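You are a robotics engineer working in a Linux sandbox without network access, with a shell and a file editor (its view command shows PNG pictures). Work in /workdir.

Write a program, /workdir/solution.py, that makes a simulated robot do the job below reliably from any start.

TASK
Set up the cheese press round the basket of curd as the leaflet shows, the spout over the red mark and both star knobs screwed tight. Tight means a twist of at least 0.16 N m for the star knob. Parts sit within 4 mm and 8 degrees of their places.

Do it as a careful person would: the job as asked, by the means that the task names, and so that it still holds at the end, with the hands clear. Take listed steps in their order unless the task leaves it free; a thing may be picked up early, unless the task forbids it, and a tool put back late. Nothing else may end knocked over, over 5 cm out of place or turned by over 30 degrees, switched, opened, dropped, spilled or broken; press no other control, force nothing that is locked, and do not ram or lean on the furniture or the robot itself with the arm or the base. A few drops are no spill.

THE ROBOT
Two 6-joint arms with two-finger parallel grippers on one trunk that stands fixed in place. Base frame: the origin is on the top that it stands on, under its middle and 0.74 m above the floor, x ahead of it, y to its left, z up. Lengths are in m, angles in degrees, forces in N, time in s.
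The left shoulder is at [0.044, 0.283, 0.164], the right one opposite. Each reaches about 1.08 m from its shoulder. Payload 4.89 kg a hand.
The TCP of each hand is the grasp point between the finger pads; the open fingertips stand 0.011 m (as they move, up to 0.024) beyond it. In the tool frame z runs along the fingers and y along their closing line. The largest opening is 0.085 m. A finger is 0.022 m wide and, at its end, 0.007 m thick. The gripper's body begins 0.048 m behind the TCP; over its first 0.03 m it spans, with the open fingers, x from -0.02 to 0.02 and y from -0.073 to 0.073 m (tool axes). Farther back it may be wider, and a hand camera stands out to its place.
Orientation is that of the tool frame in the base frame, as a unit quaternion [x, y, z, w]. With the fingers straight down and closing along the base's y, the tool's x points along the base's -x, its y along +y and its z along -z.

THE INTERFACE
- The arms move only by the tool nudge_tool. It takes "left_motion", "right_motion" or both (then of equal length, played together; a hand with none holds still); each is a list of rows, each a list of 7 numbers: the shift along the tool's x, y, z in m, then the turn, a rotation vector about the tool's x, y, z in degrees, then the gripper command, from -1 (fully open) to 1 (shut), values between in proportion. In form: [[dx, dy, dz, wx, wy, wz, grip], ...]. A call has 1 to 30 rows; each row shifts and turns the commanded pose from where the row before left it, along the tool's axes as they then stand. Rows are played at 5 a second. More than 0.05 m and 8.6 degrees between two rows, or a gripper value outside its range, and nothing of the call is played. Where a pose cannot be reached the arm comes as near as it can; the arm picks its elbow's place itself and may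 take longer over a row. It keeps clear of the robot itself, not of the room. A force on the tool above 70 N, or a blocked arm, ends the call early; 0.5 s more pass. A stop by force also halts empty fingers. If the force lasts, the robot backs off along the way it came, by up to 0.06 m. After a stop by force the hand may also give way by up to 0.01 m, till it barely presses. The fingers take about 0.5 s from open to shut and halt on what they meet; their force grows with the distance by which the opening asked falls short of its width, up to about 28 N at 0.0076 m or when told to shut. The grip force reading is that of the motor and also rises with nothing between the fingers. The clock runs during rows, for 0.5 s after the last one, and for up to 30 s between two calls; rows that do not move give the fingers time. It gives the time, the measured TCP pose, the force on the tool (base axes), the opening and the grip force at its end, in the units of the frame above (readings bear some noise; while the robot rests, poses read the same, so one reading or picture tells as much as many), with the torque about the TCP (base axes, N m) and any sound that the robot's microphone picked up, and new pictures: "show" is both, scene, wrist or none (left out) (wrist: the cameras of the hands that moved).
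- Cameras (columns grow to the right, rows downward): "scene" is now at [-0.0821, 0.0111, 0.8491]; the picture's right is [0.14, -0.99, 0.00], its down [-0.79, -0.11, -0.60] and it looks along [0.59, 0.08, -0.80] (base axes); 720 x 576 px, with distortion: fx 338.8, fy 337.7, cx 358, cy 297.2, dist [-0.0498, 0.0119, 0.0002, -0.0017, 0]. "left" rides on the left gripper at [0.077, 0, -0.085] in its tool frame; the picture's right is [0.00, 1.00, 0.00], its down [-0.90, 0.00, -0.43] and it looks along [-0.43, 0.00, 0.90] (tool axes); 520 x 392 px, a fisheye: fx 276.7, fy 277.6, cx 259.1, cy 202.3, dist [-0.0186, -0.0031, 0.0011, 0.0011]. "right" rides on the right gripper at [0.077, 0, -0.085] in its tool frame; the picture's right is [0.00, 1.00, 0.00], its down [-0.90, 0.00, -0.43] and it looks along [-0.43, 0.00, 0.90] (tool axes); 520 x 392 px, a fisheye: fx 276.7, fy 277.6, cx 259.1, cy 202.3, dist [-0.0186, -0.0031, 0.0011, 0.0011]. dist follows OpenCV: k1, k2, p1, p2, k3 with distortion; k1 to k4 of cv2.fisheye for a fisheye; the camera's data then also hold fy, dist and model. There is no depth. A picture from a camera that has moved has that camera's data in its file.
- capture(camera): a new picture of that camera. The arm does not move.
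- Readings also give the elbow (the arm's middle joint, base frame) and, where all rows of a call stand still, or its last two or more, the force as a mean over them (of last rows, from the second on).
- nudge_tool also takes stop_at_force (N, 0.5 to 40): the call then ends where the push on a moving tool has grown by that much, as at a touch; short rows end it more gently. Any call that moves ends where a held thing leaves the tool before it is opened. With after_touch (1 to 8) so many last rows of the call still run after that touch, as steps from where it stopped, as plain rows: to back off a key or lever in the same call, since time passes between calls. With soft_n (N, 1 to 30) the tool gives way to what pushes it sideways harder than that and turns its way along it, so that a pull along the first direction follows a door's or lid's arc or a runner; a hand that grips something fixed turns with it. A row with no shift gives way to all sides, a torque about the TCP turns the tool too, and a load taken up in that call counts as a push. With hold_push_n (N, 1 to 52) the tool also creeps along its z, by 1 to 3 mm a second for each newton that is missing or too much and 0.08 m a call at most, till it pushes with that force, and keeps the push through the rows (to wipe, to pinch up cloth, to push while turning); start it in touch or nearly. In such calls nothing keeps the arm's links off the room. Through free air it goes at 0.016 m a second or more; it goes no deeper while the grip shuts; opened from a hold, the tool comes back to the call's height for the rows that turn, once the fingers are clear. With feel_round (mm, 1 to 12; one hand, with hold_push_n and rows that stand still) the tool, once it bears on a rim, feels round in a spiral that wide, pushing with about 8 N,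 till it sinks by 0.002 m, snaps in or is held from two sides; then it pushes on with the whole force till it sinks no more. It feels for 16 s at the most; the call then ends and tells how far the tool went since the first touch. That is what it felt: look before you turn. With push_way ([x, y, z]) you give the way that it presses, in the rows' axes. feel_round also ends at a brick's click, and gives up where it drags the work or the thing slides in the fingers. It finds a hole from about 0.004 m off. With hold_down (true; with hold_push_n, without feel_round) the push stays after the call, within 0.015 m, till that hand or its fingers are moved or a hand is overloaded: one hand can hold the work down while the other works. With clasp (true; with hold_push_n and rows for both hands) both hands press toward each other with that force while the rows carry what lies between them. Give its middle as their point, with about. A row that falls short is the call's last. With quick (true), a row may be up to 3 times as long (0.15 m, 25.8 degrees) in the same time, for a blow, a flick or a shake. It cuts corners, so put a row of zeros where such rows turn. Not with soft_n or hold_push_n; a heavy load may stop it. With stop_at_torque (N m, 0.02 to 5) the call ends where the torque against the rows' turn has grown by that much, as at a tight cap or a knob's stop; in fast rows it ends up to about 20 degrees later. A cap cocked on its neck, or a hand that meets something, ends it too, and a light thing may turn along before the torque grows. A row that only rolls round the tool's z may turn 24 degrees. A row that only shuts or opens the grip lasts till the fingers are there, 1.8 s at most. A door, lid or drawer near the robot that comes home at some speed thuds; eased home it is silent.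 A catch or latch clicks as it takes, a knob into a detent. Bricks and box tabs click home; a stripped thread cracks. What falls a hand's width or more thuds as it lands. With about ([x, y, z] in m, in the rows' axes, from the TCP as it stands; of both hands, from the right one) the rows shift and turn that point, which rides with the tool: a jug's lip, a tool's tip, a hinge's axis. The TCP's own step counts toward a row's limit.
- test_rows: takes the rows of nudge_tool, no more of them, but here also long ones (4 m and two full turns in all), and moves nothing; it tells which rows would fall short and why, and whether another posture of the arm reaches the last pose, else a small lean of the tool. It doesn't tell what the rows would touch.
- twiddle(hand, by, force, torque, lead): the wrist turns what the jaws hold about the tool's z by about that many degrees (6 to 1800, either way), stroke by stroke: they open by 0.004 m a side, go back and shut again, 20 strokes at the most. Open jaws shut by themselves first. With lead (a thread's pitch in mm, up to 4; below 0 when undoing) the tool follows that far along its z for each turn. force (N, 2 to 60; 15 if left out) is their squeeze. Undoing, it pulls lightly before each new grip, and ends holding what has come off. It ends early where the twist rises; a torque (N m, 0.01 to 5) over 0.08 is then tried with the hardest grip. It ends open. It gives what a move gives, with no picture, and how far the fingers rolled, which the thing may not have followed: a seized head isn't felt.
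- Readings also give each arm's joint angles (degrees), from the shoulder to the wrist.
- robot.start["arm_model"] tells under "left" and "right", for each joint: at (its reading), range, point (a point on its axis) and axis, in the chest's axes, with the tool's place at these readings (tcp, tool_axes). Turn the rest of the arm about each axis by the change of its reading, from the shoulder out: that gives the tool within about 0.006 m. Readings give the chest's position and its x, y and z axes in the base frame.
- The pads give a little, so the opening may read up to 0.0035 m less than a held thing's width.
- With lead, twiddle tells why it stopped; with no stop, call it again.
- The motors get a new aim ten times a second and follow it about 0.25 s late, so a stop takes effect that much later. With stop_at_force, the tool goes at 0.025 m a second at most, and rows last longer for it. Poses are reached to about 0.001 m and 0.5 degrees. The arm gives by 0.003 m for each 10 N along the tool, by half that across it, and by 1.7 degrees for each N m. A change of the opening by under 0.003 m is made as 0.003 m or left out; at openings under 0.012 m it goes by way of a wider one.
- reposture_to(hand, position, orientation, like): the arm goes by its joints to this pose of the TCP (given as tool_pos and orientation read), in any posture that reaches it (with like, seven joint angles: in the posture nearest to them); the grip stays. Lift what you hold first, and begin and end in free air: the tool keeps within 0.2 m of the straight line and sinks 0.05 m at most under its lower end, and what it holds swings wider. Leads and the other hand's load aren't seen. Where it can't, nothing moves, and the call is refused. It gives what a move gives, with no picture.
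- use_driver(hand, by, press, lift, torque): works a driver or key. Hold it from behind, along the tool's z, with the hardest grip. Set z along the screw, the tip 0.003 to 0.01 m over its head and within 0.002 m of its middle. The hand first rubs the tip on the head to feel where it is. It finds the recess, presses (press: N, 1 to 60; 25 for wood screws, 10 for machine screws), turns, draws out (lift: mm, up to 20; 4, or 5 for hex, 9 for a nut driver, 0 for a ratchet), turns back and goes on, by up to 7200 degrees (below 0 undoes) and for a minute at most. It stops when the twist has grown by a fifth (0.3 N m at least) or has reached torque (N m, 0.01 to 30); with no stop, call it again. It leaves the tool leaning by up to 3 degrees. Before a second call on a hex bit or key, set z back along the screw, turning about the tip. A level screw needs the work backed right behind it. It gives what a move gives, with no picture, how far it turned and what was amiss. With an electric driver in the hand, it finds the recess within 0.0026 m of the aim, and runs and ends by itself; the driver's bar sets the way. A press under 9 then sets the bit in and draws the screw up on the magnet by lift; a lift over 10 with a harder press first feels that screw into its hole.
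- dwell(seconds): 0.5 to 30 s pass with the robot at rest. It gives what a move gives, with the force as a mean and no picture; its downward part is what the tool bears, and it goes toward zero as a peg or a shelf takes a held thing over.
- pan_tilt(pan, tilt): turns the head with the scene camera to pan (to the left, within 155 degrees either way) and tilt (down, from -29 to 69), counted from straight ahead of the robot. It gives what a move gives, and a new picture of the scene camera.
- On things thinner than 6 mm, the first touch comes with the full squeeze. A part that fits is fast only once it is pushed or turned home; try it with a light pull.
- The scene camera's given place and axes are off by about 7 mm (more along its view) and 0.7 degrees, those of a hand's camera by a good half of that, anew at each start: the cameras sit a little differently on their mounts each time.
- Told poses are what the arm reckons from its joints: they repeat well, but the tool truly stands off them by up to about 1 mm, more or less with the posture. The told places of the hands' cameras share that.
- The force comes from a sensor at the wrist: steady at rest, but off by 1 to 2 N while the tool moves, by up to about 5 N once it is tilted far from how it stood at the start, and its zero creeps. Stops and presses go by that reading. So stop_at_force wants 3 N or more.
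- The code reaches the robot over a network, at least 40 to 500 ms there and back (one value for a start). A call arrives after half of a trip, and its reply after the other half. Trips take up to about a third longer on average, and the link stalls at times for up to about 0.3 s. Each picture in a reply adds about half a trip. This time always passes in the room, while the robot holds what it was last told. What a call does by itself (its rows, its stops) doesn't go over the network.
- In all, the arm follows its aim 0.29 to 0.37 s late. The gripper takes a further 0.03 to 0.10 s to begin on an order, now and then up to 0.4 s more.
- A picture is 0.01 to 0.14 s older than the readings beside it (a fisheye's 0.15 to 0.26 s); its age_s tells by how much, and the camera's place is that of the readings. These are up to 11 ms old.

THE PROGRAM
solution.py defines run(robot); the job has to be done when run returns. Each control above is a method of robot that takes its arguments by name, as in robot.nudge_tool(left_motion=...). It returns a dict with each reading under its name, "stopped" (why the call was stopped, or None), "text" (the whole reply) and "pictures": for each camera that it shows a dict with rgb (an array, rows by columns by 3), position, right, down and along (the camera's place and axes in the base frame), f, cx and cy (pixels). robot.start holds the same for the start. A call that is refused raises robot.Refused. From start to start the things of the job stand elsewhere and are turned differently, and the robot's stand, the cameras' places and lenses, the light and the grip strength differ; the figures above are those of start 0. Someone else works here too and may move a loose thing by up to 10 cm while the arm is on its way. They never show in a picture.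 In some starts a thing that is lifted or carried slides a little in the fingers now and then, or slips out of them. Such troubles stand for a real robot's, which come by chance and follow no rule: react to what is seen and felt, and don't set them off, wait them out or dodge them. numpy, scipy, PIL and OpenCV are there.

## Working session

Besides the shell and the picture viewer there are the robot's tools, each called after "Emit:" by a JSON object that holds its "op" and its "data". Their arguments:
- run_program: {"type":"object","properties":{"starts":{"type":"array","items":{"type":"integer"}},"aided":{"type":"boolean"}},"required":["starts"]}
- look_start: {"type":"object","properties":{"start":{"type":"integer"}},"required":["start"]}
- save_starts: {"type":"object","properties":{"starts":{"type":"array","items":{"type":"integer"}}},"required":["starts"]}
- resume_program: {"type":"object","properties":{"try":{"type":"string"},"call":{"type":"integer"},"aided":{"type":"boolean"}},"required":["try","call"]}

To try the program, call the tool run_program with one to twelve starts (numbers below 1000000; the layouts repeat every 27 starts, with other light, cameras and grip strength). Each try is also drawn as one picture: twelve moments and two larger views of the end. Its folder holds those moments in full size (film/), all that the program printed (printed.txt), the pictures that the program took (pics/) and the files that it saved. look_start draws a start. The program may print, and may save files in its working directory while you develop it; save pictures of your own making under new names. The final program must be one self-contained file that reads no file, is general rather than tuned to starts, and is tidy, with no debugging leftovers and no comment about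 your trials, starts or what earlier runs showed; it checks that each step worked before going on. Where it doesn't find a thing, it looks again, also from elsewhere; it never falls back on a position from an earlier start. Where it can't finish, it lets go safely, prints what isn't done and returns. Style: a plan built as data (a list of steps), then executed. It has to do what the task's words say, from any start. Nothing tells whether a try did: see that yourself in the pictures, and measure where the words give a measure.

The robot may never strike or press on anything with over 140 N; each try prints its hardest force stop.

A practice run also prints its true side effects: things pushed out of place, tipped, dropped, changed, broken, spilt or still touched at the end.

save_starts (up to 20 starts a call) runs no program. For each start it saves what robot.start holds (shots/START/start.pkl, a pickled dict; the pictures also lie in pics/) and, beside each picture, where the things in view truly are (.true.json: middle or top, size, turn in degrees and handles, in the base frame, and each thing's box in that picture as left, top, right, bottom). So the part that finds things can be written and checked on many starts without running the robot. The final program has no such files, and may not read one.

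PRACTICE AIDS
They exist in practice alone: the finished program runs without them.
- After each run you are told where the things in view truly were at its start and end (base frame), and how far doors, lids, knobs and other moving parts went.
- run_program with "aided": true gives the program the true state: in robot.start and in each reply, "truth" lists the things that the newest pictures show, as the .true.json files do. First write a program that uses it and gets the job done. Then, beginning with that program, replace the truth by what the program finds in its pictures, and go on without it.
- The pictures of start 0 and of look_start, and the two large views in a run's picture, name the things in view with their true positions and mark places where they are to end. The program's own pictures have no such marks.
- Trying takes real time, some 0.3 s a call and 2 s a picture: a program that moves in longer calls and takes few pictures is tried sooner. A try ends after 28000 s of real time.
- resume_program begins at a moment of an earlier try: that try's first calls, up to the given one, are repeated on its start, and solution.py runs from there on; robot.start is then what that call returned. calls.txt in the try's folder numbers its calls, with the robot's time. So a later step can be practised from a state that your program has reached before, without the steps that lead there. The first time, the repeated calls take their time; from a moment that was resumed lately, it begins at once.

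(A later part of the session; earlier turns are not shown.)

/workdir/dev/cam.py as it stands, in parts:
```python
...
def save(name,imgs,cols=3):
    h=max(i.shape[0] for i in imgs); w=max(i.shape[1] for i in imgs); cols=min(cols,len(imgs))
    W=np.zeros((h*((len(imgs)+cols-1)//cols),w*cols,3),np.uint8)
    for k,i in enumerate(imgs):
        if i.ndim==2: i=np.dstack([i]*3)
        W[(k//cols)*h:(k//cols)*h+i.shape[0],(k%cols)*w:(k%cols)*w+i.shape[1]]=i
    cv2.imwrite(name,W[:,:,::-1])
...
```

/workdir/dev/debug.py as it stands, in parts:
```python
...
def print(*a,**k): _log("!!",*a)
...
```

View /workdir/m.png

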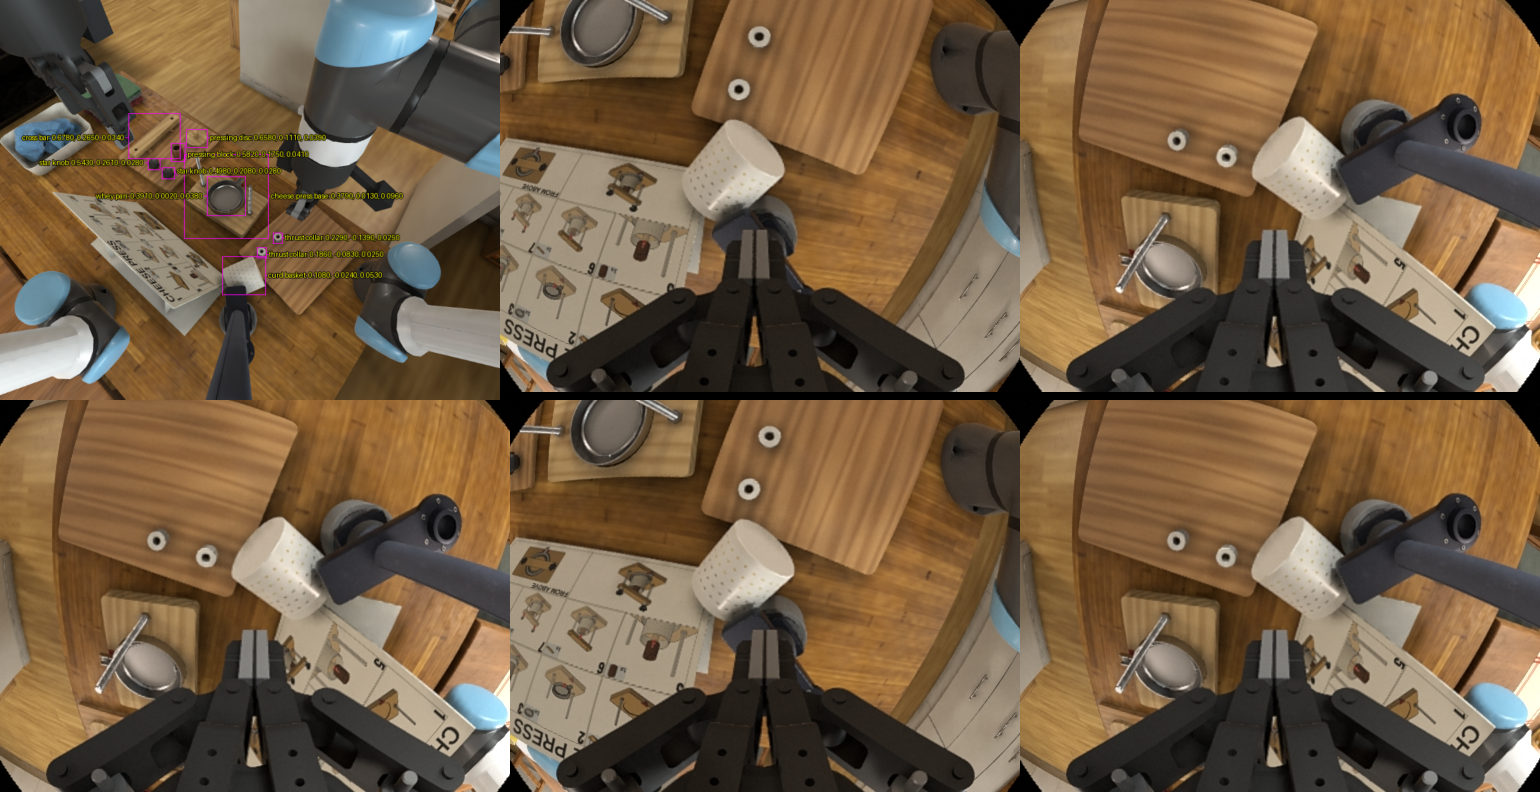

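View /workdir/m2.png

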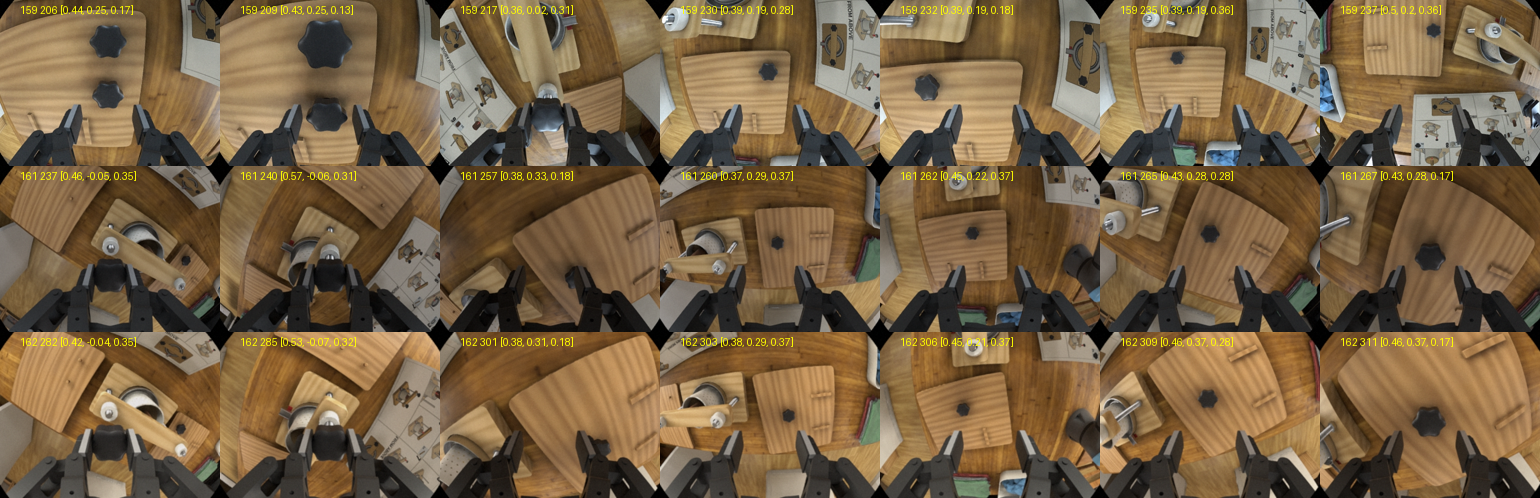

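```bash
cd /workdir; cmp solution.py runs/032_start164/solution.py && echo "solution.py = the file of run 032"; python3 - <<'E'
import numpy as np
R={153:[(.397,-.015,44),(.407,-.025,43),(.396,-.014),(.397,-.015),(.397,-.015),(.397,-.016,-136),(.329,-.082),(.465,.051),(.329,-.081),(.465,.051)],
154:[(.48,.092,104),(.494,.097,105),(.479,.094),(.478,.095),(.479,.094),(.48,.093,104),(.502,.001),(.457,.184),(.457,.185),(.503,0)],
155:[(.355,.025,32),(.363,.012,32),(.355,.026),(.356,.026),(.356,.027),(.354,.026,32),(.274,-.025),(.435,.075),(.435,.075),(.274,-.025)],
156:[(.35,.043,47),(.362,.032,47),(.352,.043),(.352,.043),(.352,.044),(.35,.043,47),(.285,-.026),(.416,.113),(.285,-.026),(.416,.112)],
157:[(.321,.058,31),(.328,.045,32),(.32,.058),(.319,.058),(.32,.058),(.321,.059,31),(.24,.01),(.403,.108),(.402,.108),(.24,.009)],
158:[(.421,-.001,47),(.432,-.011,47),(.421,0),(.421,-.001),(.42,0),(.421,-.001,-133),(.486,.068),(.356,-.071),(.486,.068),(.356,-.071)],
159:[(.365,.048,36),(.373,.036,36),(.363,.049),(.363,.05),(.364,.049),(.365,.048,-144),(.287,-.007),(.442,.104),(.442,.104),(.288,-.008)],
161:[(.512,.093,97),(.527,.096,97),(.511,.095),(.512,.094),(.512,.094),(.512,.094,97),(.5,.187),(.525,-.001),(.5,.187),(.524,-.001)],
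162:[(.48,.093,93),(.496,.095,93),(.481,.094),(.482,.094),(.482,.094),(.48,.094,93),(.485,-.001),(.475,.189),(.475,.188),(.485,-.002)],
163:[(.415,-.007,36),(.424,-.02,36),(.415,-.008),(.416,-.008),(.416,-.007),(.414,-.008,-144),(.338,-.064),(.492,.048),(.491,.048),(.338,-.063)],
164:[(.38,.034,49),(.392,.023,48),(.381,.033),(.382,.034),(.382,.035),(.379,.034,49),(.317,-.038),(.442,.105),(.442,.105),(.317,-.038)]}
for s,r in R.items():
    p=np.array(r[0][:2]); a=np.radians(r[0][2]); ex=np.array([np.cos(a),np.sin(a)]); ey=np.array([-ex[1],ex[0]])
    d=lambda q,t: 1000*np.linalg.norm(np.array(q[:2])-t)
    offs=[d(r[1],p-0.015*ey)]+[d(q,p) for q in r[2:6]]+[min(d(q,p+k*0.095*ex) for k in(-1,1)) for q in r[6:]]
    print(s,'worst mm %.1f'%max(offs),'pan yaw',r[1][2]-r[0][2],'bar yaw',(r[5][2]-r[0][2]+90)%180-90)
from PIL import Image, ImageDraw
import glob
M=Image.new('RGB',(4*400,3*320))
for i,d in enumerate(sorted(glob.glob('/workdir/runs/032_start*'))):
    im=Image.open(sorted(glob.glob(d+'/film/*.png'))[-1]).convert('RGB').resize((400,320))
    ImageDraw.Draw(im).text((4,4),d.split('start')[-1],fill=(255,255,0)); M.paste(im,(i%4*400,i//4*320))
M.save('/workdir/m.png')
E
```

```text
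solution.py = the file of run 032
153 worst mm 1.4 pan yaw -1 bar yaw 0
154 worst mm 3.6 pan yaw 1 bar yaw 0
155 worst mm 2.2 pan yaw 0 bar yaw 0
156 worst mm 2.2 pan yaw 0 bar yaw 0
157 worst mm 2.0 pan yaw 1 bar yaw 0
158 worst mm 1.4 pan yaw 0 bar yaw 0
159 worst mm 2.8 pan yaw 0 bar yaw 0
161 worst mm 2.2 pan yaw 0 bar yaw 0
162 worst mm 2.2 pan yaw 0 bar yaw 0
163 worst mm 1.4 pan yaw 0 bar yaw 0
164 worst mm 2.2 pan yaw -1 bar yaw 0
```

View /workdir/m.png

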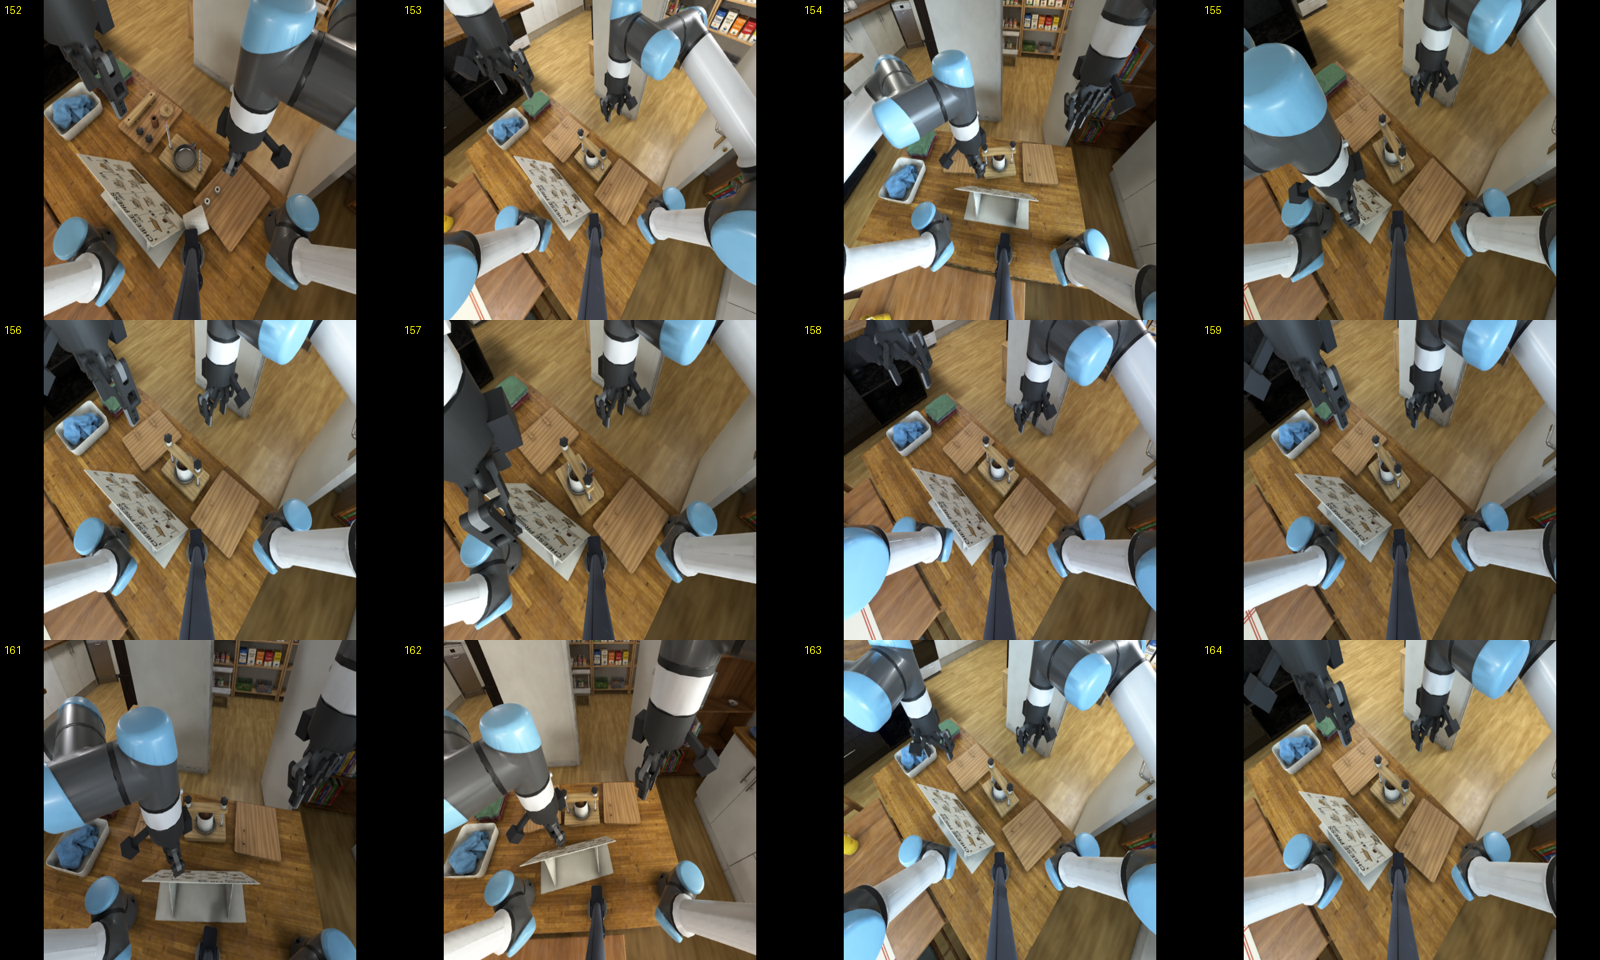

